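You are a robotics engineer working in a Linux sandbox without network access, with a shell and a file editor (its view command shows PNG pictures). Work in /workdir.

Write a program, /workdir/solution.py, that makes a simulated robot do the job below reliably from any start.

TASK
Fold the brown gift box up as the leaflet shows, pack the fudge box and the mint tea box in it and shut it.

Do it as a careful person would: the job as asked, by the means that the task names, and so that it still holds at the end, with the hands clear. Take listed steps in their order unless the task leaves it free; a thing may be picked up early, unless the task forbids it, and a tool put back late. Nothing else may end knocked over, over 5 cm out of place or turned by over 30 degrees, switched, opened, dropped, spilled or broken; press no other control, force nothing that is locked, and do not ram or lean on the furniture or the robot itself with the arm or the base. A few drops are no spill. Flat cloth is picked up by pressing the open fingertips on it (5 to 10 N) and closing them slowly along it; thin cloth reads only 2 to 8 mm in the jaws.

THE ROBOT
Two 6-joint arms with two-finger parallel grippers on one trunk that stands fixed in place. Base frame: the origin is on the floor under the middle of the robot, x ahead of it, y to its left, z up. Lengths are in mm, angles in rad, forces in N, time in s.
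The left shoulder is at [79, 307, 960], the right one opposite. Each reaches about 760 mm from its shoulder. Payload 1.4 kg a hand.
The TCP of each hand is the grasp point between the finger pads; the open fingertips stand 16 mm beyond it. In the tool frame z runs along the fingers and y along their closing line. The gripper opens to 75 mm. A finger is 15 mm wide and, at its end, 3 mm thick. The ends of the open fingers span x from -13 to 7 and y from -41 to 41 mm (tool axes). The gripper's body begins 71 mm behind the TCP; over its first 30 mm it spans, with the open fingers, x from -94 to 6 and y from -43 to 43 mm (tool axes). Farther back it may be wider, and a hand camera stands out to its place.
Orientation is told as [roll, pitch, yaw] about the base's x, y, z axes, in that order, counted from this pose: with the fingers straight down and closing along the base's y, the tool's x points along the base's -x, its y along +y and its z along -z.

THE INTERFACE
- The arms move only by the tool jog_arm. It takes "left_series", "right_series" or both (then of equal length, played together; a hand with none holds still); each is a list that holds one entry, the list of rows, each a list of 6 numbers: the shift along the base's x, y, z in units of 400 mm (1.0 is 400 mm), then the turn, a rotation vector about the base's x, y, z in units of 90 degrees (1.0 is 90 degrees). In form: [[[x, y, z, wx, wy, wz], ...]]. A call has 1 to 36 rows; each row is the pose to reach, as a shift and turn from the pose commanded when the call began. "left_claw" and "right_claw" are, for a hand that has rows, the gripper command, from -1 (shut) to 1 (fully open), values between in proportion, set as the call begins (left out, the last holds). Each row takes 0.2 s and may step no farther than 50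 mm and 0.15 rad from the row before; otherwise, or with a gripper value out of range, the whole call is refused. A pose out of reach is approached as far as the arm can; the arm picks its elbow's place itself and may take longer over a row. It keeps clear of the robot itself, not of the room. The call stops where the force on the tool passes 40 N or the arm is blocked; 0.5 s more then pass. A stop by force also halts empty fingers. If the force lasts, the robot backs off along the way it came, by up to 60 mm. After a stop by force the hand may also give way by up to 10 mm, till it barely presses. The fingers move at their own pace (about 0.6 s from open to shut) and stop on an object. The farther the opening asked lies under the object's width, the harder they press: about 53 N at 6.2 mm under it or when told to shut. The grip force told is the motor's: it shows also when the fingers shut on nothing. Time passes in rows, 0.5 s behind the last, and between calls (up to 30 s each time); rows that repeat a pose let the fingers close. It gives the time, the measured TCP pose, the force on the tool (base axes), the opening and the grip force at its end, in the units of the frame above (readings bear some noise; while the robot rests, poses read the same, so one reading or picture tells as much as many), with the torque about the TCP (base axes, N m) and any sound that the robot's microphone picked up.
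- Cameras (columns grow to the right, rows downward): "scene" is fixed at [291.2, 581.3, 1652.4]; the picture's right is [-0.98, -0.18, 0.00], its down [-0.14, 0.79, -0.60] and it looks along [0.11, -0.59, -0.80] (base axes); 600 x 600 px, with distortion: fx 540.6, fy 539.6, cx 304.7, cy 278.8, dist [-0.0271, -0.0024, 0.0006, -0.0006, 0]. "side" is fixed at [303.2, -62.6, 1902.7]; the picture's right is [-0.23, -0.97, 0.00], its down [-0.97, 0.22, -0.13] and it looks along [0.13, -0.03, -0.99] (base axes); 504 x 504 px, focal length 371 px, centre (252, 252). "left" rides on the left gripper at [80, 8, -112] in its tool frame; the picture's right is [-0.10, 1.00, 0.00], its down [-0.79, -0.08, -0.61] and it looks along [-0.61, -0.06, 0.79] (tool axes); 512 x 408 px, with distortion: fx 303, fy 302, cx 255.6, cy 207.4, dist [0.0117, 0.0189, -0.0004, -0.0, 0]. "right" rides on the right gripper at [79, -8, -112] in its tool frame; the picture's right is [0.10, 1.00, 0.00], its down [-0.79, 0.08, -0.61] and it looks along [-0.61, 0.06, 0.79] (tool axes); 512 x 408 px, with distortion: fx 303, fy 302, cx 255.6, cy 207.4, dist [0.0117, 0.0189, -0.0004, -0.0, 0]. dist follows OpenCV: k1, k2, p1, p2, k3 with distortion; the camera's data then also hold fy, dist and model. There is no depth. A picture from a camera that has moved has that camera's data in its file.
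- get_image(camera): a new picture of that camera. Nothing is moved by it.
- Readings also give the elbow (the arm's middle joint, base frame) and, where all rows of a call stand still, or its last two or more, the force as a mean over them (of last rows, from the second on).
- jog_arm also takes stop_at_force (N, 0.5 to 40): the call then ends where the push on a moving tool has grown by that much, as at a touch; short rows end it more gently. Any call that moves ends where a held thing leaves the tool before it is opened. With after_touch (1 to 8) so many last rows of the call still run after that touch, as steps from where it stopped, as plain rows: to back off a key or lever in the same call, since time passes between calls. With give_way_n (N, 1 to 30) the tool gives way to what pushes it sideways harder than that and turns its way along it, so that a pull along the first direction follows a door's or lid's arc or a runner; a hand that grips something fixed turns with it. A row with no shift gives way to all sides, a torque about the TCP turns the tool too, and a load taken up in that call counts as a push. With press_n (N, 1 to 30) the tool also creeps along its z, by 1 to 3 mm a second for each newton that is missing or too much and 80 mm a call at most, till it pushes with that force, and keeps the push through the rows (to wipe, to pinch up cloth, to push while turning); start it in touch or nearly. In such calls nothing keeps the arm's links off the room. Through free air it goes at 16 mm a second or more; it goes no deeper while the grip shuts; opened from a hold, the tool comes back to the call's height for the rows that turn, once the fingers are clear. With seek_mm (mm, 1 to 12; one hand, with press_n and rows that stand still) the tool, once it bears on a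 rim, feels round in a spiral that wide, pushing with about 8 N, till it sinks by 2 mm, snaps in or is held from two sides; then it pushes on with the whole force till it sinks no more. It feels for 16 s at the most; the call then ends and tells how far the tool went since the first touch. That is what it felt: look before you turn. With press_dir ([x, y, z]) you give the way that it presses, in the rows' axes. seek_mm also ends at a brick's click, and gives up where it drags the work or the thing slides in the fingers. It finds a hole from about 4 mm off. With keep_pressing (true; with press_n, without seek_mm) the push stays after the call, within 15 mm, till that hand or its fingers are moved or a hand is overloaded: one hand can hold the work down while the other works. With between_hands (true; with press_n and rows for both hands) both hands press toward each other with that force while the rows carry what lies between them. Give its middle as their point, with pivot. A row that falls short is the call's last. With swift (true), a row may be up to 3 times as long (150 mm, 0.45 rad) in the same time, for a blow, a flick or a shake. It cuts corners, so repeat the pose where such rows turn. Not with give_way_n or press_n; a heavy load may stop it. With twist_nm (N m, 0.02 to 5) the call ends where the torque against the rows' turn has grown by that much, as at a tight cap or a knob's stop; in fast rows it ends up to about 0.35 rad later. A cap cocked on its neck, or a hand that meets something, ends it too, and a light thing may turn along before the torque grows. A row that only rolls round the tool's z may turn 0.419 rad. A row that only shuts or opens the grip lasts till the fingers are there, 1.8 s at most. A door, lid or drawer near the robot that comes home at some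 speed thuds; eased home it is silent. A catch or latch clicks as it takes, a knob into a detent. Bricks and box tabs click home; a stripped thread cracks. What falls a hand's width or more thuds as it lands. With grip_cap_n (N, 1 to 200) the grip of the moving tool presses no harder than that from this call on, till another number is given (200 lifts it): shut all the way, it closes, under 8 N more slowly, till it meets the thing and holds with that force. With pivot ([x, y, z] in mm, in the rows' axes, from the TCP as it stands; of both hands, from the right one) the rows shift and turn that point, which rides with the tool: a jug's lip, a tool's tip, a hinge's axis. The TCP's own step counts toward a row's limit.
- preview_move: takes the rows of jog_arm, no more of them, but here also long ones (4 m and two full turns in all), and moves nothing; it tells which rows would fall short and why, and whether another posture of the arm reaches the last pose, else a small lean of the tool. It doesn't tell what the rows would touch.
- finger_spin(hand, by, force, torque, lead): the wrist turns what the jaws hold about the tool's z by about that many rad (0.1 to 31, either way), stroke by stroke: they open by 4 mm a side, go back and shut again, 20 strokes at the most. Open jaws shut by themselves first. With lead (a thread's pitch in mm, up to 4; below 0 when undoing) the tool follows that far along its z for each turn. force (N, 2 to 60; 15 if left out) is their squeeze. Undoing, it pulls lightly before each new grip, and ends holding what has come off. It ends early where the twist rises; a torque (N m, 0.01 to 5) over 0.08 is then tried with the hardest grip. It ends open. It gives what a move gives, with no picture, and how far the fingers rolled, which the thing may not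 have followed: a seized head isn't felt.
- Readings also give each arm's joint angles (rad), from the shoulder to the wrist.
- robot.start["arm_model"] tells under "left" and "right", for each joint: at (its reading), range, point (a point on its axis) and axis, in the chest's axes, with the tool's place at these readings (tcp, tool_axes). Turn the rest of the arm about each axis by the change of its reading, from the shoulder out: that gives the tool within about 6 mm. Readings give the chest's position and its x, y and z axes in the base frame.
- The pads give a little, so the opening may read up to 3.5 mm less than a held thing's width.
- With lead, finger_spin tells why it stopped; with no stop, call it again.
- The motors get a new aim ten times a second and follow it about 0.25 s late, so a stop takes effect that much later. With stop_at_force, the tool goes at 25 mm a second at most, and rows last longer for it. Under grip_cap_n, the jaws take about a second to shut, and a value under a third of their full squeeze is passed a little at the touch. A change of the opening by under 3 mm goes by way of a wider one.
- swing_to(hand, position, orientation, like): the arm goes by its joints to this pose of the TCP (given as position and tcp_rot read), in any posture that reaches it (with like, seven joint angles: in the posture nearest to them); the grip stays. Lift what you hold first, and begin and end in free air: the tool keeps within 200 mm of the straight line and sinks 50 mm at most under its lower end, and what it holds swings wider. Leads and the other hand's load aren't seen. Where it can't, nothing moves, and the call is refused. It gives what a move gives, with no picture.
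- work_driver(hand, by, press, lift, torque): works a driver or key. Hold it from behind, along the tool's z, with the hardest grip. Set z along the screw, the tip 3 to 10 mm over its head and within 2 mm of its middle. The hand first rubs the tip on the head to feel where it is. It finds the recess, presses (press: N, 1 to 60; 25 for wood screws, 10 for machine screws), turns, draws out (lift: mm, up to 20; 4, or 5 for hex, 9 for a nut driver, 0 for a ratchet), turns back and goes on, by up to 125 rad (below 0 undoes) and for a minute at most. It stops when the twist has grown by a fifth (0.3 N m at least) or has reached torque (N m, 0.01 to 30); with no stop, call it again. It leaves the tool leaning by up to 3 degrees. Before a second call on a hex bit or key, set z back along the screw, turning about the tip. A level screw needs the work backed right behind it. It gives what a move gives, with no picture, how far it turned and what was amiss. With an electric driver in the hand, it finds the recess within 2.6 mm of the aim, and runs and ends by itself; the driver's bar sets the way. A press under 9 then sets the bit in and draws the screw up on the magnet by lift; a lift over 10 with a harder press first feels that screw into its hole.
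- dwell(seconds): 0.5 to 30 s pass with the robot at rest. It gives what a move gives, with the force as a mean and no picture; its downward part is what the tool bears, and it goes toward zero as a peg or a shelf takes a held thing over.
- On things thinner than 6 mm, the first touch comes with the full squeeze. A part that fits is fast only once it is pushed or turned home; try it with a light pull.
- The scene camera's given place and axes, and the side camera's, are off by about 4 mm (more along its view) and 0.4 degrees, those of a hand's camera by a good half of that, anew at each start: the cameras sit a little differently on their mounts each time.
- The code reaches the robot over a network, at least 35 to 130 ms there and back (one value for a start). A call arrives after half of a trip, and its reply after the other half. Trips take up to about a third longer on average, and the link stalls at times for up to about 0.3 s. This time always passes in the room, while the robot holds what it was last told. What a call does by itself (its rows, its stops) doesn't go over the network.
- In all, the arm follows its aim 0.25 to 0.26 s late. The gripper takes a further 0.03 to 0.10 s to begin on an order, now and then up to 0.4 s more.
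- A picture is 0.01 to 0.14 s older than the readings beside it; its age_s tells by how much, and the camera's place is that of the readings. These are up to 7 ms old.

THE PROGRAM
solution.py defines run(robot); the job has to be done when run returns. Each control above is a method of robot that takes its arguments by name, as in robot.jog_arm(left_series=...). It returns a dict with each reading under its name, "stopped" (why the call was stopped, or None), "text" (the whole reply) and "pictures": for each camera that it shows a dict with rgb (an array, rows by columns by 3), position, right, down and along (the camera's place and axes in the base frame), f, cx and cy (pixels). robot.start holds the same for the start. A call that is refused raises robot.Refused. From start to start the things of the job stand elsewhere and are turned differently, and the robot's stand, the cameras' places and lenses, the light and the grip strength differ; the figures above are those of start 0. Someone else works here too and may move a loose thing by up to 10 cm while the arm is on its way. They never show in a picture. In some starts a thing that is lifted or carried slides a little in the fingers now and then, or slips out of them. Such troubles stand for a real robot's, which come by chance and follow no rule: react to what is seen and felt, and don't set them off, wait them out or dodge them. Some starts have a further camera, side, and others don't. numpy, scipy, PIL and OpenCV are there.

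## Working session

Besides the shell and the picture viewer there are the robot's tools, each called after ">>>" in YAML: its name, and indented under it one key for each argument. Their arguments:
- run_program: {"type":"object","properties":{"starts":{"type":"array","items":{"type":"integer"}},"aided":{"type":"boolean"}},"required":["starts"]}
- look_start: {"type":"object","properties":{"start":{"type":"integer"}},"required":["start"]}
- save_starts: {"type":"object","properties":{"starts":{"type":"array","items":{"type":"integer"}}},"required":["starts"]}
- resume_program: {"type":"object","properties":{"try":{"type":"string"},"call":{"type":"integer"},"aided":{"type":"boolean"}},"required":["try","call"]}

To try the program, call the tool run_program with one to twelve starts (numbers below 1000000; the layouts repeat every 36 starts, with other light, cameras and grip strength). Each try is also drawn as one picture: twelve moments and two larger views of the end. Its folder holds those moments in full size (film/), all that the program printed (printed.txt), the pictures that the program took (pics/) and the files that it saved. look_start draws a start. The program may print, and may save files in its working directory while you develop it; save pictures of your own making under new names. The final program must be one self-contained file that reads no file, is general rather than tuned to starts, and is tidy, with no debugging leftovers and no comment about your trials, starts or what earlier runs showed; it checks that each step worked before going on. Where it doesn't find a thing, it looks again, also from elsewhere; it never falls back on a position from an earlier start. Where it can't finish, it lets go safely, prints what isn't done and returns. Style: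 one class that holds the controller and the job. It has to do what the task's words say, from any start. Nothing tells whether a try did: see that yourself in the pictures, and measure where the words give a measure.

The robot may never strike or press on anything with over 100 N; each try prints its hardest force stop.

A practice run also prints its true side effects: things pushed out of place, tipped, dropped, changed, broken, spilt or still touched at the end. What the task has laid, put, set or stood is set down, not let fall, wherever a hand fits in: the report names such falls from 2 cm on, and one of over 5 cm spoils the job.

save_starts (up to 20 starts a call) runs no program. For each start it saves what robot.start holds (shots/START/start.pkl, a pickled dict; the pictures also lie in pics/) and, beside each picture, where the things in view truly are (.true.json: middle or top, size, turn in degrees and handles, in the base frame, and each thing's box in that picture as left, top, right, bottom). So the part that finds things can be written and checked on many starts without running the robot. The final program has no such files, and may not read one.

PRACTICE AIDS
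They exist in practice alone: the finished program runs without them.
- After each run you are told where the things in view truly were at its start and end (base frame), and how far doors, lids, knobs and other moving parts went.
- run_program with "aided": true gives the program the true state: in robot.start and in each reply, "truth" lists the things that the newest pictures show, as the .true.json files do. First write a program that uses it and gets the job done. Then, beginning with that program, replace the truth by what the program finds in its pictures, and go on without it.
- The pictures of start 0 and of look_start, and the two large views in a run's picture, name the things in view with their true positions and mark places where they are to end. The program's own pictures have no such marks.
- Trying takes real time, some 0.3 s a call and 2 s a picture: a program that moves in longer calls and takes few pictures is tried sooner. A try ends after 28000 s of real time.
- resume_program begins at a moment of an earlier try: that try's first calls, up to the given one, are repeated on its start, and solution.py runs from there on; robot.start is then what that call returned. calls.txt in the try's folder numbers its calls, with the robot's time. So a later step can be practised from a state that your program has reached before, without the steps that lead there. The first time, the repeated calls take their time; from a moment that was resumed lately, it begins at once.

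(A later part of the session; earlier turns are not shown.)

```bash
cd /workdir; cat src/b_arm.py src/f_pack.py
```

```text
    # ------------------------------------------------------------------ the arms

    def motors(self, hand):
        return np.array(self.reading[hand + '_joint angles'])[JOINTS]

    def joints(self, hand):
        return self.motors(hand) - self.arms[hand].lag

    def gap(self, hand):
        return self.reading[hand + '_finger_gap']

    def forget_command(self, hand, stopped=True):
        """Goes on from where the hand stands. At the start and after a stop the robot's command lies there too."""
        arm = self.arms[hand]
        if stopped:
            axes = Rotation.from_euler('xyz', self.reading[hand + '_tcp_rot']).as_matrix() @ tool()
            arm.sent = np.array(self.reading[hand + '_position']), axes
        arm.aim, arm.heading, arm.side, arm.push = self.joints(hand), np.zeros(6), np.zeros(6), np.zeros(3)

    def chain(self, hand, q):
        """The fingertip, the tool's axes and the joints' axes and points, as the readings have them."""
        arm = self.arms[hand]
        rotation, shift, axis, point = np.eye(3), np.zeros(3), [], []
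        for own_axis, own_point, step in zip(arm.axis, arm.point, expm(arm.axis * (q - arm.zero)[:, None])):
            axis.append(rotation @ own_axis)
            point.append(rotation @ own_point + shift)
            shift = shift + rotation @ (own_point - step @ own_point)
            rotation = rotation @ step
        return rotation @ arm.tip + shift, rotation @ arm.axes, np.array(axis), np.array(point)

    def error_model(self, hand, q):
        """Also the Jacobian, and how each hidden error shifts and turns the fingertip."""
        tip, axes, axis, point = self.chain(hand, q)
        jacobian = np.r_[np.cross(axis, tip - point).T, axis.T]
        load = np.cross(axis, tip + axes @ vec(-44, 0, -126) - point)[:, 2] / 300
        none, degree = np.zeros((3, 3)), np.radians(1)
        effect = np.c_[degree * jacobian, degree * jacobian * load, np.r_[none, degree * axes], np.r_[axes, none],
                       np.r_[np.eye(3), none]]
        return tip, axes, jacobian, effect

    def true_pose(self, hand, q=None):
        tip, axes, jacobian, effect = self.error_model(hand, self.joints(hand) if q is None else q)
        error = effect @ self.arms[hand].errors
        return tip + error[:3], expm(error[3:]) @ axes, jacobian

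    def solve(self, hand, tip, axes, q):
        """Joint angles near q that bring the true fingertip to this pose, or None."""
        scale = vec(300, 300, 300, 1, 1, 1)
        for _ in range(60):
            now, now_axes, jacobian = self.true_pose(hand, q)
            miss = np.r_[tip - now, logm(axes @ now_axes.T)] / scale
            if np.abs(miss).max() < 4e-4:
                limits = self.arms[hand].limits
                return q if min((q - limits[:, 0]).min(), (limits[:, 1] - q).min()) > 0.025 else None
            jacobian = jacobian / scale[:, None]
            step = jacobian.T @ np.linalg.solve(jacobian @ jacobian.T + 1e-4 * np.eye(6), miss)
            q = q + step * min(1, 0.4 / np.abs(step).max())
        return None

    def posture(self, hand, tip, axes):
        """Joint angles for a pose, with the elbow up, whatever the arm's present ones are."""
        arm = self.arms[hand]
        wrist = tip + axes @ vec(-44, 0, -182) - arm.point[0]
        bearing = np.arctan2(wrist[1], wrist[0]) * np.sign(arm.axis[0, 2])
        for roll in (0, -1.3, 1.3):
            q = self.solve(hand, tip, axes, vec(bearing, 0.6, 1.6, 0.6, 1.57, roll))
            if q is not None:
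                return q
        return None

    def reach(self, hand, tip, axes, q=None):
        """Joint angles for a pose, near q if given. Where the wrist would pass its limit, the hand leans a little."""
        for lean in (0, -2, 2, -4, 4, -6, 6, -9, 9):
            leaning = turn('y', lean) @ axes
            found = self.posture(hand, tip, leaning) if q is None else self.solve(hand, tip, leaning, q)
            if found is not None:
                return found
        raise RuntimeError(f'the {hand} arm cannot reach {tip.round()}')

    def move(self, ways, step=30.0, gaps=None, rest=0, **options):
        """Takes each hand along its way: poses of (fingertip, axes, push that it exerts there).

        A hand that holds the box down meanwhile leans against the other hand's sideways push.
        """
        ways = {hand: way if isinstance(way, list) else [way] for hand, way in ways.items()}
        last = {hand: self.true_pose(hand, self.arms[hand].aim)[:2] + (self.arms[hand].push,) for hand in ways}
        paths = {hand: [] for hand in ways}
        for i in range(max(map(len, ways.values()))):
            goal = {hand: way[min(i, len(way) - 1)] for hand, way in ways.items()}
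            change = {hand: (goal[hand][0] - tip, logm(goal[hand][1] @ axes.T), goal[hand][2] - push)
                      for hand, (tip, axes, push) in last.items()}
            count = max(int(np.linalg.norm(part) / size + 0.95) for parts in change.values()
                        for part, size in zip(parts, (step, min(0.12, step / 100), 4))) or 1
            for hand, (tip, axes, push) in last.items():
                shift, spin, more = change[hand]
                for share in np.arange(1, count + 1) / count:
                    q = self.reach(hand, tip + share * shift, expm(share * spin) @ axes,
                                   paths[hand][-1][0] if paths[hand] else self.arms[hand].aim)
                    paths[hand].append((q, push + share * more))
            last = goal
        for hand in list(paths):
            holder = self.arms[OTHER[hand]]
            if OTHER[hand] not in paths and holder.push[2] < -10:
                paths[OTHER[hand]] = [(holder.aim, np.r_[-0.7 * push[:2], holder.push[2]]) for _, push in paths[hand]]
        self.play({hand: path + path[-1:] * rest for hand, path in paths.items()}, gaps, **options)

    def swing(self, goals, gaps=None):
        """Takes each hand to its pose through free air, by its joints."""
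        ends = {hand: self.reach(hand, *goal[:2]) for hand, goal in goals.items()}
        count = int(max(np.abs(q - self.arms[hand].aim).max() for hand, q in ends.items()) / 0.1) + 2
        shares = (1 - np.cos(np.linspace(0, np.pi, count + 1)[1:])) / 2
        self.play({hand: [(self.arms[hand].aim + share * (q - self.arms[hand].aim), np.zeros(3)) for share in shares]
                   for hand, q in ends.items()}, gaps)

    def grip(self, gaps, rows=3, **options):
        self.play({hand: [(self.arms[hand].aim, self.arms[hand].push)] * rows for hand in gaps}, gaps, **options)

    def wait(self, seconds):
        self.reading = self.robot.dwell(seconds=seconds)

    def renew_command(self):
        """After a stop the commanded poses are unsure: commands both hands, in free air, to where they are."""
        for hand in HANDS if self.unsure else ():
            self.forget_command(hand)
            self.reading = self.robot.swing_to(
                hand=hand, position=list(self.reading[hand + '_position']),
                orientation=list(self.reading[hand + '_tcp_rot']), like=list(self.reading[hand + '_joint angles']))
        self.unsure = False

    def row(self, hand, place, axes):
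        """A pose of the TCP as the robot takes it: a shift and a turn from the pose commanded last."""
        sent = self.arms[hand].sent
        return np.r_[(place - sent[0]) / 400, logm(axes @ sent[1].T) / (np.pi / 2)].tolist()

    def play(self, paths, gaps=None, slips=False, tries=4, **options):
        """Plays joint paths, aiming beyond them by what the joints' friction and the push take away.

        A jolt, or card that slips between the fingers, ends a call; the rest of the paths is then played anew.
        """
        count = len(next(iter(paths.values())))
        poses = {hand: [self.arms[hand].sent] * (count + 1) for hand in HANDS}
        for hand, path in paths.items():
            arm, anchor = self.arms[hand], self.joints(hand)
            for i, (q, push) in enumerate(path):
                moves = np.abs(q - anchor) > np.radians(0.12)
                arm.heading = np.where(moves, np.sign(q - anchor), arm.heading / 2)
                anchor, arm.side = np.where(moves, q, anchor), np.where(moves, arm.heading, arm.side)
                _, axes, jacobian = self.true_pose(hand, q)
                give = np.r_[push, np.cross(axes @ arm.bears, push)] @ jacobian / STIFFNESS
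                arm.lag = arm.side * PLAY + FLEX * give
                tip, axes = self.chain(hand, q + arm.lag + arm.heading * FRICTION + give)[:2]
                poses[hand][i + 1] = tip - FINGERTIP * axes[:, 2], axes
                arm.aim, arm.push = q, push
        rows, sources = {hand: [] for hand in HANDS}, []
        for i in range(count):
            change = {hand: (way[i + 1][0] - way[i][0], logm(way[i + 1][1] @ way[i][1].T))
                      for hand, way in poses.items()}
            parts = 1 + int(max(max(np.linalg.norm(shift) / 48, np.linalg.norm(spin) / 0.145)
                                for shift, spin in change.values()))
            sources += [i] * parts
            for hand, (shift, spin) in change.items():
                rows[hand] += [(poses[hand][i][0] + share * shift, expm(share * spin) @ poses[hand][i][1])
                               for share in np.arange(1, parts + 1) / parts]
        for hand, gap in (gaps or {}).items():
            options[hand + '_claw'] = float(np.clip(2 * gap / OPEN - 1, -1, 1))
        for first in range(0, len(sources), 36):
            series = {}
            for hand, arm in self.arms.items():
                batch = rows[hand][first:first + 36]
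                series[hand + '_series'] = [[self.row(hand, *pose) for pose in batch]]
                arm.sent = batch[-1]
            self.reading = self.robot.jog_arm(**series, **options)
            self.clicks += self.reading['text'].count('click')
            reason = self.reading['stopped'] or ('out of reach' if 'out of reach' in self.reading['text'] else None)
            if not reason:
                continue
            whole = {hand: paths.get(hand, [(arm.aim, arm.push)] * count) for hand, arm in self.arms.items()}
            for hand in HANDS:
                self.forget_command(hand, bool(self.reading['stopped']))
            self.unsure = True
            if slips and 'left the tool' in reason:
                return
            row = re.search(r'row (\d+).*(left the tool|force on the tool|blocked)', reason)
            done = sources[min(first + int(row[1]), len(sources) - 1)] if row else 0
            astray = {i: max(np.linalg.norm(self.true_pose(hand)[0] - self.true_pose(hand, path[i][0])[0])
                             for hand, path in whole.items()) for i in range(done, max(done - 4, -1), -1)}
            done = min(astray, key=lambda i: max(astray[i], 30))
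            slipped = 'left the tool' in reason
            tries -= not (slipped and done > 1)
            if not row or astray[done] > 55 or not tries or (slipped and self.load):
                raise RuntimeError(f'the arms stopped: {reason}')
            ease = 0.75 if row[2] == 'blocked' else 1.0
            return self.play({hand: [(q, ease * push) for q, push in path[done:]] for hand, path in whole.items()},
                             slips=slips, tries=tries, **options)

    def at(self, hand, tip, axes, push=(0, 0, 0), box=None):
        """A pose that is told in the box's frame for the left hand; the right hand's is its mirror image."""
        x, y, yaw = self.box if box is None else box
        mirror = np.diag([1.0, SIDE[hand], 1.0])
        frame = turn('z', yaw) @ mirror
        return vec(x, y, TABLE + self.arms[hand].rise) + frame @ tip, frame @ axes @ mirror, frame @ push

    def place_of(self, hand):
        """Where the fingertip is in the box's frame, told as for the left hand."""
        origin, _, _ = self.at(hand, (0, 0, 0), np.eye(3))
        return turn('z', -self.box[2]) @ (self.true_pose(hand)[0] - origin) * vec(1, SIDE[hand], 1)


    # ------------------------------------------------------------------ the small boxes

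    def room(self, hand, pose):
        """How much room a hand has in this pose: to the trunk, the wall and the leaflet, and in its joints."""
        q = self.posture(hand, *pose[:2])
        if q is None:
            return -np.inf
        tip, axes, axis, point = self.chain(hand, q)
        balls = np.r_[tip + np.array([(80, 0, -128), (-15, 0, -100), (-70, 0, -90)]) @ axes.T,
                      [point[4] - 40 * axis[4], point[4] + 40 * axis[4]]]
        trunk = np.hypot(np.maximum(balls[:, 0] - 152, 0), balls[:, 2] - np.clip(balls[:, 2], *TRUNK)) - 15
        ahead, left, up = ((balls - (*self.leaflet[:2], TABLE)) @ turn('z', self.leaflet[2])).T
        leaflet = np.hypot(np.maximum(0.47 * up - 0.88 * ahead, 0), np.maximum(left, 0))
        limits = self.arms[hand].limits
        return min((np.min([trunk, leaflet, balls[:, 1] - self.table[2]], axis=0) - (20, 48, 48, 36, 36)).min(),
                   2 * np.degrees(np.minimum(q - limits[:, 0], limits[:, 1] - q).min()) - 12, np.degrees(q[2]) - 48)

    def meets_body(self, hand, poses):
        """Asks the robot whether an arm would meet its body in these poses, with the elbow folded a little farther."""
        readings = [self.chain(hand, self.posture(hand, *pose[:2]) + np.radians([0, 0, 2, 0, 0, 0])) for pose in poses]
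        rows = [self.row(hand, tip - FINGERTIP * axes[:, 2], axes) for tip, axes, _, _ in readings]
        return "robot's body" in self.robot.preview_move(**{hand + '_series': [rows]})['text']

    def grasp_pose(self, hand, place, lean, back=0.0, height=9.0):
        axes = tool(0, lean, 0)
        return self.at(hand, vec(0, 0, height) - back * axes[:, 2], axes, box=place)

    def choose_grasp(self, hand, place, leans, least=0):
        """The way round and the lean with most room for gripping a small box across its width, or None."""
        def failures(pose, lean):
            return sum(lean == other and np.abs(pose - where).max() < 25 for where, other in self.grasps_tried)

        def way(grasp):
            return [self.grasp_pose(hand, *grasp, *off) for off in ((70, 45), (70, 9), (0, 9))]

        poses = [vec(*place[:2], yaw) for yaw in (place[2] + 90) % 180 + vec(-270, -90, 90) if abs(yaw) < 115]
        grasps = [(pose, lean) for lean in leans for pose in poses if failures(pose, lean) < 2]
        rooms = [min(40, *(self.room(hand, pose) for pose in way(grasp))) for grasp in grasps]
        ranked = sorted(zip(rooms, grasps), key=lambda option: -option[0])
        return next((grasp for room, grasp in ranked if room > least and not self.meets_body(hand, way(grasp))), None)

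    def find_item(self, name, views):
        """Looks for a small box in these pictures, and then with all cameras from one place after another.

        Pictures from afar are coarse: while they agree with the place that is known, that place is kept.
        """
        for spot in [None] + SURVEY + [(450, 330, 230, 0, 25, 0), (330, 330, 230, 0, 0, 45)]:
            if spot:
                self.hover(spot)
                views = [self.look(camera) for camera in (*HANDS, *self.fixed)]
            place = self.spot_item(name, views)
            if place is not None:
                if self.items[name] is None or np.linalg.norm((place - self.items[name])[:2]) > 40:
                    self.items[name] = place
                if spot:
                    self.hover(PARK, self.box[1])
                return
        raise RuntimeError(f'the {name} is not to be seen')

    def in_box(self, points):
        """Points of the base frame in the gift box's frame."""
        return (points - np.r_[self.box[:2], TABLE]) @ turn('z', self.box[2])

    def is_inside(self, name):
        middle = self.in_box(np.r_[self.items[name][:2], 0])[:2]
        return self.angles['left inner wall'] > 90 and (np.abs(middle) < (64, 100)).all()

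    def pick(self, hand, name, place, lean):
        """Looks at a small box from close by, grips it and lifts it a little."""
        self.grasps_tried.append((place, lean))
        floor, gap, lifted = (3, ITEMS[name][1] + 14, 92) if self.is_inside(name) else (0, OPEN, 35)
        self.swing({hand: self.grasp_pose(hand, place, lean, 70, 45 + lifted - 35)}, {hand: gap})
        for _ in range(3):
            self.move({hand: self.grasp_pose(hand, place, lean, 70)}, rest=1)
            before, view = place, self.look(hand)
            place, fit = self.fit_item(name, view, lambda x: self.item_corners(name, x, floor), place, (16, 16, 8))
            self.trace(f'item {place} {fit:.2f}')
            if fit < 0.7:
                self.items[name] = self.spot_item(name, [view])
                raise RuntimeError(f'the {name} is no longer where it was')
            self.items[name] = place
            if np.linalg.norm(place - before) < 15:
                break
        self.move({hand: [self.grasp_pose(hand, place, lean, back, 9 + floor) for back in (40, 0)]}, step=12, rest=1)
        self.grip({hand: 0}, rows=5, grip_cap_n=30)
        self.trace('gripped')
        self.load = hand, name, place, lean
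        self.move({hand: self.grasp_pose(hand, place, lean, 0, lifted)}, step=12)
        self.check_grip(hand, name)

    def grips(self, hand, name):
        return abs(self.gap(hand) - ITEMS[name][1] + 1) < 5

    def check_grip(self, hand, name):
        if not self.grips(hand, name):
            raise RuntimeError(f'the {name} is not in the hand')

    def put_back(self, hand, name, place, lean):
        """Lays a small box that is still in the hand down where it was picked up."""
        if self.grips(hand, name):
            height = 95 if self.place_of(hand)[1] < 200 else 40
            self.lift(hand, max(height - self.place_of(hand)[2], 0))
            self.move({hand: [self.grasp_pose(hand, place, lean, 0, z) for z in (height, 9)]}, step=12, rest=2)

    def in_hand(self, hand, name, axes):
        """How far the middle of a held box's bottom lies from the fingertips, as its near end shows."""
        def corners(x):
            return view.tip + (CORNERS * ITEMS[name] + (x[0], 0, x[1] - 9)) @ axes @ view.tool.T

        self.check_grip(hand, name)
        view = self.look(hand)
        view.clear[int(self.project(view, view.tip)[0][1]) - 30:] = False
        x, fit = self.fit_item(name, view, corners, np.zeros(2), (6, 4))
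        self.trace(f'in hand {x} {fit:.2f}')
        return vec(x[0], 0, x[1]) * (fit > 0.7) - (0, 0, 9)

    def set_down(self, hand, name, lean, frame, spots, floor=0.0):
        """Carries the held box by way of these spots in a frame, lowers it till it bears and lets go."""
        axes = tool(0, lean, 0)
        middle = self.in_hand(hand, name, axes)

        def pose(spot, press=0.0):
            return self.at(hand, spot - middle, axes, press * DOWN, frame)

        goal = vec(*spots[-1][:2], floor)
        self.move({hand: [pose(vec(*spot)) for spot in spots] + [pose(goal + (0, 0, 12))]}, step=12)
        self.check_grip(hand, name)
        self.move({hand: [pose(goal), pose(goal, 3)]}, step=4, rest=1)
        self.trace('down')
        self.load, self.grasps_tried = None, []
        self.grip({hand: ITEMS[name][1] + 9}, grip_cap_n=200)
        self.move({hand: [pose(goal), pose(goal + (-8, 0, 30)), pose(goal + (-25, 0, 100))]}, step=15)

    def store(self, hand, name, spot):
        """Lays a small box at a spot beside the work, lengthwise ahead."""
        leans = [lean for lean in (30, 15, 0, 45, -15) if self.room(hand, self.grasp_pose(hand, spot, lean)) > 0]
        far = np.linalg.norm(self.items[name][:2] - self.arms[hand].point[1, :2]) > 450
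        grasp = self.choose_grasp(hand, self.items[name], leans, 0 if far else -10)
        if grasp is None:
            if not far:
                raise RuntimeError(f'the {name} lies where the hand cannot grip it')
            self.turn_near(hand, name)
            return
        self.pick(hand, name, *grasp)
        self.move({hand: self.grasp_pose(hand, spot, grasp[1], 0, 40)}, step=15)
        self.set_down(hand, name, grasp[1], spot, [(0, 0, 25)])
        self.items[name] = spot

    def turn_near(self, hand, name):
        """Hooks a fingertip behind the near end of a small box that lies too far off, and swings that end closer."""
        x, y, yaw = self.items[name]
        bearing = np.degrees(np.arctan2(*(vec(x, y) - self.arms[hand].point[1, :2])[::-1]))
        slant = (yaw - bearing + 90) % 180 - 90
        pivot = vec(x, y, 0) + turn('z', bearing + slant) @ vec(27, 0, 0)

        def pose(angle, off=0.0, height=4.0):
            point = turn('z', angle) @ vec(-65, -np.sign(slant) * (ITEMS[name][1] / 2 + 3 + off), height) + (24, 0, 0)
            return self.touch(hand, point * (1, SIDE[hand], 1), tool(0, 50, 0), DOWN, box=(*pivot[:2], bearing))

        reachable = (off for off in range(14, -15, -4) if self.posture(hand, *pose(slant, off + 4, 45)[:2]) is not None)
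        off = next(reachable, 0)
        self.swing({hand: pose(slant, off - 40, 90)}, {hand: 0})
        self.move({hand: [pose(slant, off, 45), pose(slant, off)]}, step=10, rest=1)
        self.trace('hooked')
        self.move({hand: [pose(angle) for angle in np.linspace(slant, 0, 7)] + [pose(0, 15), pose(0, 15, 70)]}, step=10)
        self.items[name] = None

    def look_inside(self, hand, name):
        """Where a small box lies in the gift box, in its frame, or None."""
        self.move({hand: self.at(hand, (-10, 25, 135), tool(5, 10, -90))}, gaps={hand: OPEN}, rest=1)
        view = self.look(hand)
        rim = np.array([(u, v, 67) for u in (-61, 61) for v in (-93, 93)])
        view.clear &= self.cover(view, rim @ turn('z', self.box[2]).T + (*self.box[:2], TABLE))
        place = self.spot_item(name, [view])
        if place is None:
            return None
        self.items[name], fit = self.fit_item(name, view, lambda x: self.item_corners(name, x, 3), place, (8, 8, 6))
        self.trace(f'inside {self.items[name]} {fit:.2f}')
        return self.in_box(self.item_corners(name, self.items[name]))

    def pack(self, hand, name, place, lean):
        """Puts a small box into the gift box on this hand's side, against the back wall."""
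        u = 65 - ITEMS[name][0] / 2
        self.pick(hand, name, place, lean)
        way = [(-20, 260, 50)] * (not self.is_inside(name)) + [(-20, 190, 95)]
        self.move({hand: [self.at(hand, spot, tool(0, lean, 0)) for spot in way]}, step=20)
        self.set_down(hand, name, lean, self.box, [(u - 20, 190, 86), (u - 15, 40, 88), (u, 40, 80), (u, 40, 50)], 3)
```

```bash
cd /workdir; cat src/e_fold.py
```

```text
    # ------------------------------------------------------------------ holding and moving the box

    def touch(self, hand, point, axes, way, push=(0, 0, 0), gap=0.0, box=None):
        """The pose in which the fingers' end, coming along this way, just meets a point."""
        corners = np.array([(x, s * (gap / 2 + 3), 0) for x in (-8, 6) for s in (1, -1)]) @ axes.T
        weights = np.exp(corners @ unit(way) / 1.5)
        return self.at(hand, point - weights @ corners / weights.sum(), axes, push, box)

    def pad(self, hand, point, axes, finger, push=(0, 0, 0), gap=OPEN):
        """The pose in which the end of one finger's pad is at a point; finger is 1 or -1 along the tool's y."""
        return self.at(hand, point - axes[:, 1] * finger * gap / 2, axes, push)

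    def hold(self, hand, spot, axes, force=20.0, above=60):
        """Sets a shut hand on the card from above and leaves it pressing there."""
        def pose(height, push=0.0):
            return self.touch(hand, vec(*spot, 3) - axes[:, 2] * (height - 3), axes, DOWN, push * DOWN)

        self.move({hand: [pose(above), pose(12)]}, gaps={hand: 0})
        self.move({hand: [pose(3), pose(3, force)]}, step=5)

    def feel_table(self, hand, pose):
        """Goes to a pose in which a finger should just touch the table, presses lightly and learns where it does."""
        tip, axes, _ = pose
        self.move({hand: [(tip + (0, 0, 10), axes, np.zeros(3)), pose, (tip, axes, 6 * DOWN)]}, step=12, rest=1)
        self.arms[hand].rise += np.clip(self.true_pose(hand)[0][2] - tip[2], -8, 8)
        self.trace(f'felt {self.arms[hand].rise:.1f}')

    def check_card(self, hand):
        if not 0.8 < self.gap(hand) < 8:
            raise RuntimeError(f'the {hand} hand has no card between its fingers')

    def grip_card(self, hand):
        """Shuts a hand on a wall or a flap, slowly, so that the box is not jerked into line with the fingers."""
        self.grip({hand: 12}, rows=1)
        self.grip({hand: 0}, rows=3, grip_cap_n=5)
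        self.grip({hand: 0}, rows=3, grip_cap_n=200)
        self.check_card(hand)

    def miss(self, hand):
        """Where a fingertip is, from where it should be."""
        return self.true_pose(hand)[0] - self.true_pose(hand, self.arms[hand].aim)[0]

    def astray(self, hand):
        return np.linalg.norm(self.miss(hand))

    def draw_back(self, hand, way, **options):
        """Ends a hand's push and draws it back along its fingers."""
        tip, axes, _ = self.true_pose(hand, self.arms[hand].aim)
        self.move({hand: [(tip - back * axes[:, 2], axes, np.zeros(3)) for back in (0, 15, way)]}, **options)

    def lift(self, hand, height=60, **options):
        """Takes a hand straight up."""
        tip, axes, _ = self.true_pose(hand, self.arms[hand].aim)
        self.move({hand: [(tip, axes, np.zeros(3)), (tip + (0, 0, height), axes, np.zeros(3))]}, **options)

    def drag(self, goal, force=7.0, above=60):
        """Slides the blank to a new pose under two fingertips."""
        def pose(hand, spot, box, height=3.0, push=0.0):
            point = turn('z', box[2]) @ vec(*spot, height) + (*box[:2], 0)
            return self.touch(hand, point * (1, SIDE[hand], 1), tool(22, 8, -75), DOWN, push * DOWN, box=np.zeros(3))

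        def cost(hand, spot):
            x, y, _ = middle = (self.box + goal) / 2
            room = min(20, *(self.room(hand, pose(hand, spot, box)) for box in (self.box, goal)))
            return np.linalg.norm(pose(hand, spot, middle)[0][:2] - (max(x, 350), y + SIDE[hand] * 220)) - 8 * room

        def poses(*where):
            return {hand: pose(hand, spots[hand], *where) for hand in HANDS}

        def ways(*stages):
            return {hand: [stage[hand] for stage in stages] for hand in HANDS}

        flat = SPOTS[:2] if any(self.angles.values()) else SPOTS
        spots = {hand: min(flat, key=lambda spot: cost(hand, spot)) for hand in HANDS}
        self.move(ways(poses(self.box, above), poses(self.box, 12)), gaps=dict.fromkeys(HANDS, 0))
        self.move(ways(poses(self.box, 3), poses(self.box, 3, force)), step=5)
        stages = []
        for before, box in zip(np.linspace(self.box, goal, 7), np.linspace(self.box, goal, 7)[1:]):
            start, stage = poses(before, 3), poses(box, 3, force)
            shifts = {hand: stage[hand][0] - start[hand][0] for hand in HANDS}
            stages.append({hand: (tip, axes, push + 0.4 * force * shifts[hand] / (np.linalg.norm(shifts[hand]) + 1))
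                           for hand, (tip, axes, push) in stage.items()})
        self.move(ways(*stages), step=12)
        for _ in range(3):
            misses = {hand: (tip - self.true_pose(hand)[0]) * (1, 1, 0) for hand, (tip, _, _) in stages[-1].items()}
            self.trace('drag')
            if max(map(np.linalg.norm, misses.values())) < 4:
                break
            self.move({hand: (self.true_pose(hand, self.arms[hand].aim)[0] + misses[hand], *stages[-1][hand][1:])
                       for hand in HANDS}, step=8, rest=1)
        self.move(ways(poses(goal, 3, force), poses(goal, 3), poses(goal, 15), poses(goal, above)), step=15)
        self.box = np.array(goal, float)

    # ------------------------------------------------------------------ folding

    def trace(self, tag):
        pass

    def pinch_up(self, hand, hinge, edge, axes, angle=50, press=21.0, above=60):
        """Pinches a flat flap between its hinge and its free edge and rocks the hand, which bends the flap up."""
        hinge, edge = vec(*hinge, 3), vec(*edge, 3)
        along, width = unit(edge - hinge), np.linalg.norm(edge - hinge)
        foot = edge - (OPEN - 6) * along

        def pose(degrees, height=0.0, force=0.0, gap=OPEN):
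            rock = expm(np.cross(along, -DOWN) * np.radians(degrees - tilt))
            return self.at(hand, foot + rock @ along * gap / 2 - height * DOWN, rock @ axes, force * DOWN)

        for tilt in (2.0, 2.8, 1.0, 2.0, 3.3, 0.3):
            self.move({hand: [pose(0, above), pose(0, 35)]}, gaps={hand: OPEN}, grip_cap_n=200)
            self.measure(by=hand)
            self.move({hand: [pose(0, 10), pose(0, 5), pose(0), pose(0, 0, press)]}, step=8, rest=1)
            self.grip({hand: 0}, rows=5, grip_cap_n=14)
            gap = self.gap(hand)
            self.trace('pinched')
            if gap > width - 4:
                self.move({hand: [pose(degrees, 0, press, gap) for degrees in np.linspace(0, angle, 9)[1:]]},
                          step=8, slips=True)
                self.trace('rocked')
            if self.gap(hand) > width - 8 and gap > width - 4:
                way = [pose(angle, 0, 4), pose(angle - 6, 0, 2), pose(angle - 12, 8), pose(angle - 25, above)]
                self.move({hand: way}, step=15, gaps={hand: OPEN}, grip_cap_n=200)
                self.renew_command()
                return
            self.lift(hand, 25, gaps={hand: self.gap(hand) + 4})
            self.renew_command()
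        raise RuntimeError('a flap could not be lifted')

    def fold_front_wall(self):
        def pose(angle, pushing=True, offset=(0, 0, 0)):
            fold = turn('y', angle)
            radius = np.interp(angle, (20, 45, 70, 90), (61, 55, 52, 44))
            sink = np.interp(angle, (20, 45, 70, 85), (15, 10, 4, 0))
            force = np.interp(angle, (20, 50, 135, 146), (3.5, 4.5, 7, 10)) * pushing
            way = turn('y', np.interp(angle, (20, 40, 70, 146), (90, 70, 70, 140)))[:, 2]
            return self.touch('right', vec(-64, 55, 1.5) + fold @ vec(-radius, 0, -1.5 - sink) + offset,
                              tool(28, np.interp(angle, (20, 50, 130), (5, 15, 25)), -90), way, force * way)

        holding = tool(33, -5, -90)
        self.move({'right': pose(20, False, (-12, 0, 90)), 'left': self.at('left', (38, 85, 80), holding)},
                  gaps=dict.fromkeys(HANDS, 0))
        self.hold('left', (38, 35), holding, 18)
        self.measure('front wall', by='right')
        if self.angles['front wall'] < 15:
            raise RuntimeError('the front wall lies too flat to get under it')
        start = np.clip(self.angles['front wall'], 20, 45)
        self.move({'right': [pose(start, False, (-12, 0, z)) for z in (40, 15, 7, 0)]}, step=20)
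        for angles in ([start], np.linspace(start, 55, 5)[1:], (65, 75, 90), (100, 110, 120), (130, 138, 146)):
            self.move({'right': [pose(angle) for angle in angles]}, step=8, rest=1)
            self.trace(angles[-1])
            if self.astray('right') > 28:
                raise RuntimeError('the front wall does not give way')
        self.wait(6)
        self.move({'right': [pose(angle, False) for angle in (120, 100, 80, 70)] + [pose(70, False, (0, 0, 70))]},
                  step=15)
        self.lift('left', 90)
        self.angles.update({'front wall': 86, 'floor': ROCKED})

    def fold_back_wall(self):
        def gripping(angle, out=0.0, slant=26):
            fold = turn('y', -angle)
            ear = fold @ turn('x', np.interp(angle, (35, 70, 115, 160), (8, 0, 0, -22)))
            axes = ear @ turn('z', -slant) @ tool(90)
            return self.at('left', vec(64, 100, 1.5) + ear @ vec(42, 40 + out, 0), axes)

        def under(back, height):
            axes = turn('z', -min(26, self.box[2] + 2)) @ turn('y', 4) @ tool(62)
            return self.pad('left', vec(104 + back * sin(26), 140 + back * cos(26), height), axes, 1, gap=44)

        holding = tool(30, 10, -90)
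        self.swing({'left': under(45, 60)}, {'left': 44})
        self.move({'right': self.at('right', (0, 100, 100), holding)}, gaps={'right': 0})
        self.hold('right', (15, 45), holding, 12)
        self.angles['floor'] = 0
        self.measure('back wall', 'left back ear')
        self.feel_table('left', under(42, 2.5))
        self.move({'left': [under(42, 9), under(30, 7.5), under(0, 8)]}, step=12)
        self.trace(14)
        self.move({'left': gripping(35)}, step=12, rest=3, gaps={'left': 0})
        self.trace(35)
        self.check_card('left')
        self.park('right')
        start, goal = self.box.copy(), vec(410, -45, 7)
        for angles in ((45, 55, 65, 75, 85, 95), (105, 115, 125), (135, 145, 152, 160)):
            way = []
            for angle in angles:
                self.box = start + np.clip((angle - 65) / 60, 0, 1) * (goal - start)
                way.append(gripping(angle))
            self.move({'left': way}, step=12, rest=1)
            self.trace(angle)
        self.wait(6)
        start, goal, way = self.box.copy(), vec(390, 0, 0), []
        for angle in (145, 130, 110, 95, 88):
            self.box = start + np.clip((140 - angle) / 45, 0, 1) * (goal - start)
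            way.append(gripping(angle))
        self.move({'left': way}, step=15)
        self.angles['back wall'] = 86
        self.grip({'left': 42})
        self.move({'left': [gripping(88, 30, 28), gripping(88, 60, 45)]})
        self.trace(75)

    def hold_front_wall(self, hand, place):
        """Grips the front wall from above, slides the box to this place and holds it down there."""
        axes = tool(33, 0, -90)

        def pose(back, press=0.0):
            return self.at(hand, vec(-65, 45, 35) - axes[:, 2] * back, axes, press * DOWN)

        self.move({hand: [pose(110), pose(55)]}, gaps={hand: 56})
        self.move({hand: pose(0)}, step=15)
        self.grip_card(hand)
        self.box = np.array(place, float)
        self.move({hand: [pose(0), pose(0, 11)]}, step=10)
        self.trace('held')

    def hold_back_ear(self, hand):
        """Grips a folded back ear lightly and presses it down on the floor, which stands the back wall upright."""
        def pose(wall, back=0.0, press=0.0):
            axes = tool(-2, 0.75 * wall - 37, 0)
            point = vec(64, 100, 1.5) + turn('y', -wall) @ vec(37, 0, 48)
            return self.at(hand, point - axes[:, 2] * back, axes, press * DOWN)

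        self.move({hand: [pose(70, 100), pose(70, 50)]}, gaps={hand: 50})
        self.move({hand: pose(70)}, step=15)
        self.grip({hand: 0.6}, rows=4)
        self.trace('ear gripped')
        self.move({hand: [pose(82, 0, 2), pose(91, 0, 4), pose(91, 0, 16)]}, step=6, rest=1)
        self.trace('ear held')

    def let_go(self, hand, gap=45):
        """Ends a hand's push, opens it and draws it back along its fingers."""
        tip, axes, _ = self.true_pose(hand, self.arms[hand].aim)
        self.move({hand: (tip, axes, np.zeros(3))})
        self.grip({hand: gap}, rows=2)
        self.move({hand: (tip - 80 * axes[:, 2], axes, np.zeros(3))}, step=20)

    def sweep(self, hand, hinge, leans, force, far, way_in=((0, 70, 90), (0, 45, 25))):
        """Sweeps a flap far inward about an upright hinge with a shut hand, so that it comes to rest square."""
        s = np.sign(hinge[0])

        def pose(angle, pushing=True, offset=(0, 0, 0)):
            axes = tool(*(np.interp(angle, (0, 90, 150), row) for row in leans))
            way = vec(-s * cos(angle), -sin(angle), 0)
            point = hinge + 44 * vec(-s * sin(angle), cos(angle), 0) - 1.5 * way + offset
            point[2] = min(point[2], 160)
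            return self.touch(hand, point, axes, way, pushing * np.interp(angle, (0, 150), (0, force)) * way)

        self.move({hand: [pose(-50, False, offset) for offset in way_in]}, gaps={hand: 0})
        self.move({hand: [pose(angle) for angle in (-50, -25, 0, 25, 50, 75)]}, step=12)
        self.trace('half')
        self.move({hand: [pose(angle) for angle in np.linspace(95, far, 4)]}, step=10, rest=1)
        self.trace('far')
        self.wait(5)
        self.move({hand: [pose(angle, False) for angle in (125, 95, 65)] + [pose(65, False, (0, 50, 70))]}, step=15)
        self.trace('left')

    def fold_ear(self, hand, wall):
        if wall == 'back':
            self.sweep(hand, vec(65, 100, 24), ((45, 45, 45), (30, 33, 35), (20, 20, 34)), 2.2, 152,
                       way_in=((22, 70, 80), (22, 45, 8), (22, 10, 0)))
        else:
            self.sweep(hand, vec(-65, 100, 24), ((28, 40, 42), (20, 12, -5), (-90, -85, -75)), 2.2, 152)
        self.angles[f'{hand} {wall} ear'] = 90

    def side_point(self, outer, roll, reach):
        """A point on the inner wall's outside and the way into the card there; roll is its turn from the outer wall."""
        top, inner = outer + roll / 4, outer + roll
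        way = vec(0, -sin(inner), cos(inner))
        return vec(0, 103.3 + 65 * cos(outer) + 6.7 * cos(top) + reach * cos(inner),
                   1.5 + 65 * sin(outer) + 6.7 * sin(top) + reach * sin(inner)) - 1.5 * way, way

    def raise_side(self, hand):
        """Stands a side's outer wall up."""
        def pose(radius, angle, out, force=0.0):
            way = vec(0, -sin(angle), cos(angle))
            point = vec(0, 103.3 + radius * cos(angle), 1.5 + radius * sin(angle)) - 1.5 * way
            return self.touch(hand, point, tool(out, 25, 0), way, force * way)

        def low(v, z, out=55):
            return self.touch(hand, vec(0, v, z), tool(out, 25, 0), DOWN)

        self.move({hand: [low(265, 50), low(262, 25)]}, gaps={hand: 0})
        self.measure(hand + ' inner wall', by=hand)
        self.feel_table(hand, low(258, 0))
        self.move({hand: [low(258, 7), low(245, 6), low(222, 6)]}, step=10)
        self.move({hand: [pose(118, 10, 55), pose(117, 20, 55, 1), pose(115, 35, 52, 1), pose(113, 50, 48, 1),
                          pose(111, 62, 45, 1), pose(109, 74, 42, 1)]}, step=12, rest=4)
        self.trace('lifted')
        self.move({hand: [pose(110, 50, 48), pose(110, 28, 55), pose(100, 14, 55), pose(76, 16, 55)]}, step=15, rest=1)
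        self.trace('deep')
        self.move({hand: [pose(74, angle, 58 - angle / 5, 0.5 + angle / 60) for angle in (25, 40, 55, 70, 85, 98)]},
                  step=10, rest=1)
        self.trace('up')
        self.wait(5)
        self.move({hand: [pose(74, angle, 58 - angle / 5) for angle in (80, 60, 45)] + [pose(115, 48, 40)]}, step=20)
        self.trace('rests')
        self.angles[hand + ' outer wall'] = 50

    def roll_side(self, hand):
        """Rolls the inner wall over with one finger while the other backs the outer wall, and presses it home."""
        def pose(outer, roll, out, gap, back=0.0):
            point, way = self.side_point(outer, roll, 47)
            axes = tool(out, np.interp(roll, (60, 150), (28, 45)), 0)
            off = back + np.interp(roll, (30, 100), (3, 0))
            return self.pad(hand, point + (15, 0, 0) - off * way, axes, -1, gap=gap)

        def backing(v, z, out):
            return self.pad(hand, vec(15, v, z), tool(out, 28, 0), 1, gap=66)

        if self.angles[hand + ' inner wall'] < 50:
            self.move({hand: pose(50, 21, 38, OPEN, 20)}, gaps={hand: OPEN})
            self.move({hand: [pose(50, 21, 38, OPEN), pose(90, 35, 32, OPEN), pose(92, 60, 30, OPEN)]}, step=10)
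        else:
            self.move({hand: backing(185, 60, 45)}, gaps={hand: 66})
            self.move({hand: [backing(150, 32, 45), backing(125, 40, 45), backing(105, 48, 42)]}, step=10)
        self.trace('roll 60')
        for roll, out, gap in (90, 26, 66), (120, 10, 50), (150, 0, 32), (170, 0, 17):
            self.move({hand: [pose(90, roll - 12, out + 4, gap), pose(90, roll, out, gap)]},
                      step=8, gaps={hand: gap}, rest=1)
            self.trace(f'roll {roll}')
            if self.astray(hand) > 24 or self.gap(hand) > gap + 8:
                raise RuntimeError('the side wall does not roll over')
            self.angles.update({hand + ' wall top': 0.2 * roll, hand + ' inner wall': 0.45 * roll})

    def press_home(self, hand):
        """Presses a rolled side wall down with the gripper's throat, squeezing it lightly, till its tabs click in."""
        def astride(top, press=0.0):
            axes = tool(0, 45, 0)
            return self.at(hand, vec(-32, 100, top) - axes @ THROAT, axes, press * DOWN)

        self.move({hand: astride(76)}, gaps={hand: 9.3}, rest=2)
        self.box[1] += SIDE[hand] * (self.place_of(hand)[1] - 100)
        self.trace('loose')
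        self.arms[hand].bears = THROAT
        for press, gap in ((16, 9.3), (26, 9.3), (32, 9.3), (32, 8.6), (32, 10.5), (35, 8.0), (37, 9.3), (37, 10.5)):
            with suppress(RuntimeError):
                self.move({hand: astride(69, press)}, step=4, gaps={hand: gap}, rest=4, tries=1)
            self.trace(f'press {press} {gap}')
            if self.clicks >= 2:
                break
        self.move({hand: astride(69)})
        self.arms[hand].bears = np.zeros(3)
        self.grip({hand: 30})
        self.lift(hand, 80)
        if self.clicks < 2:
            raise RuntimeError('its tabs did not click home')
        self.angles.update({'back wall': 88, 'front wall': 88, f'{hand} outer wall': 90, f'{hand} wall top': 80,
                            f'{hand} inner wall': 100})
        self.trace('free')
```

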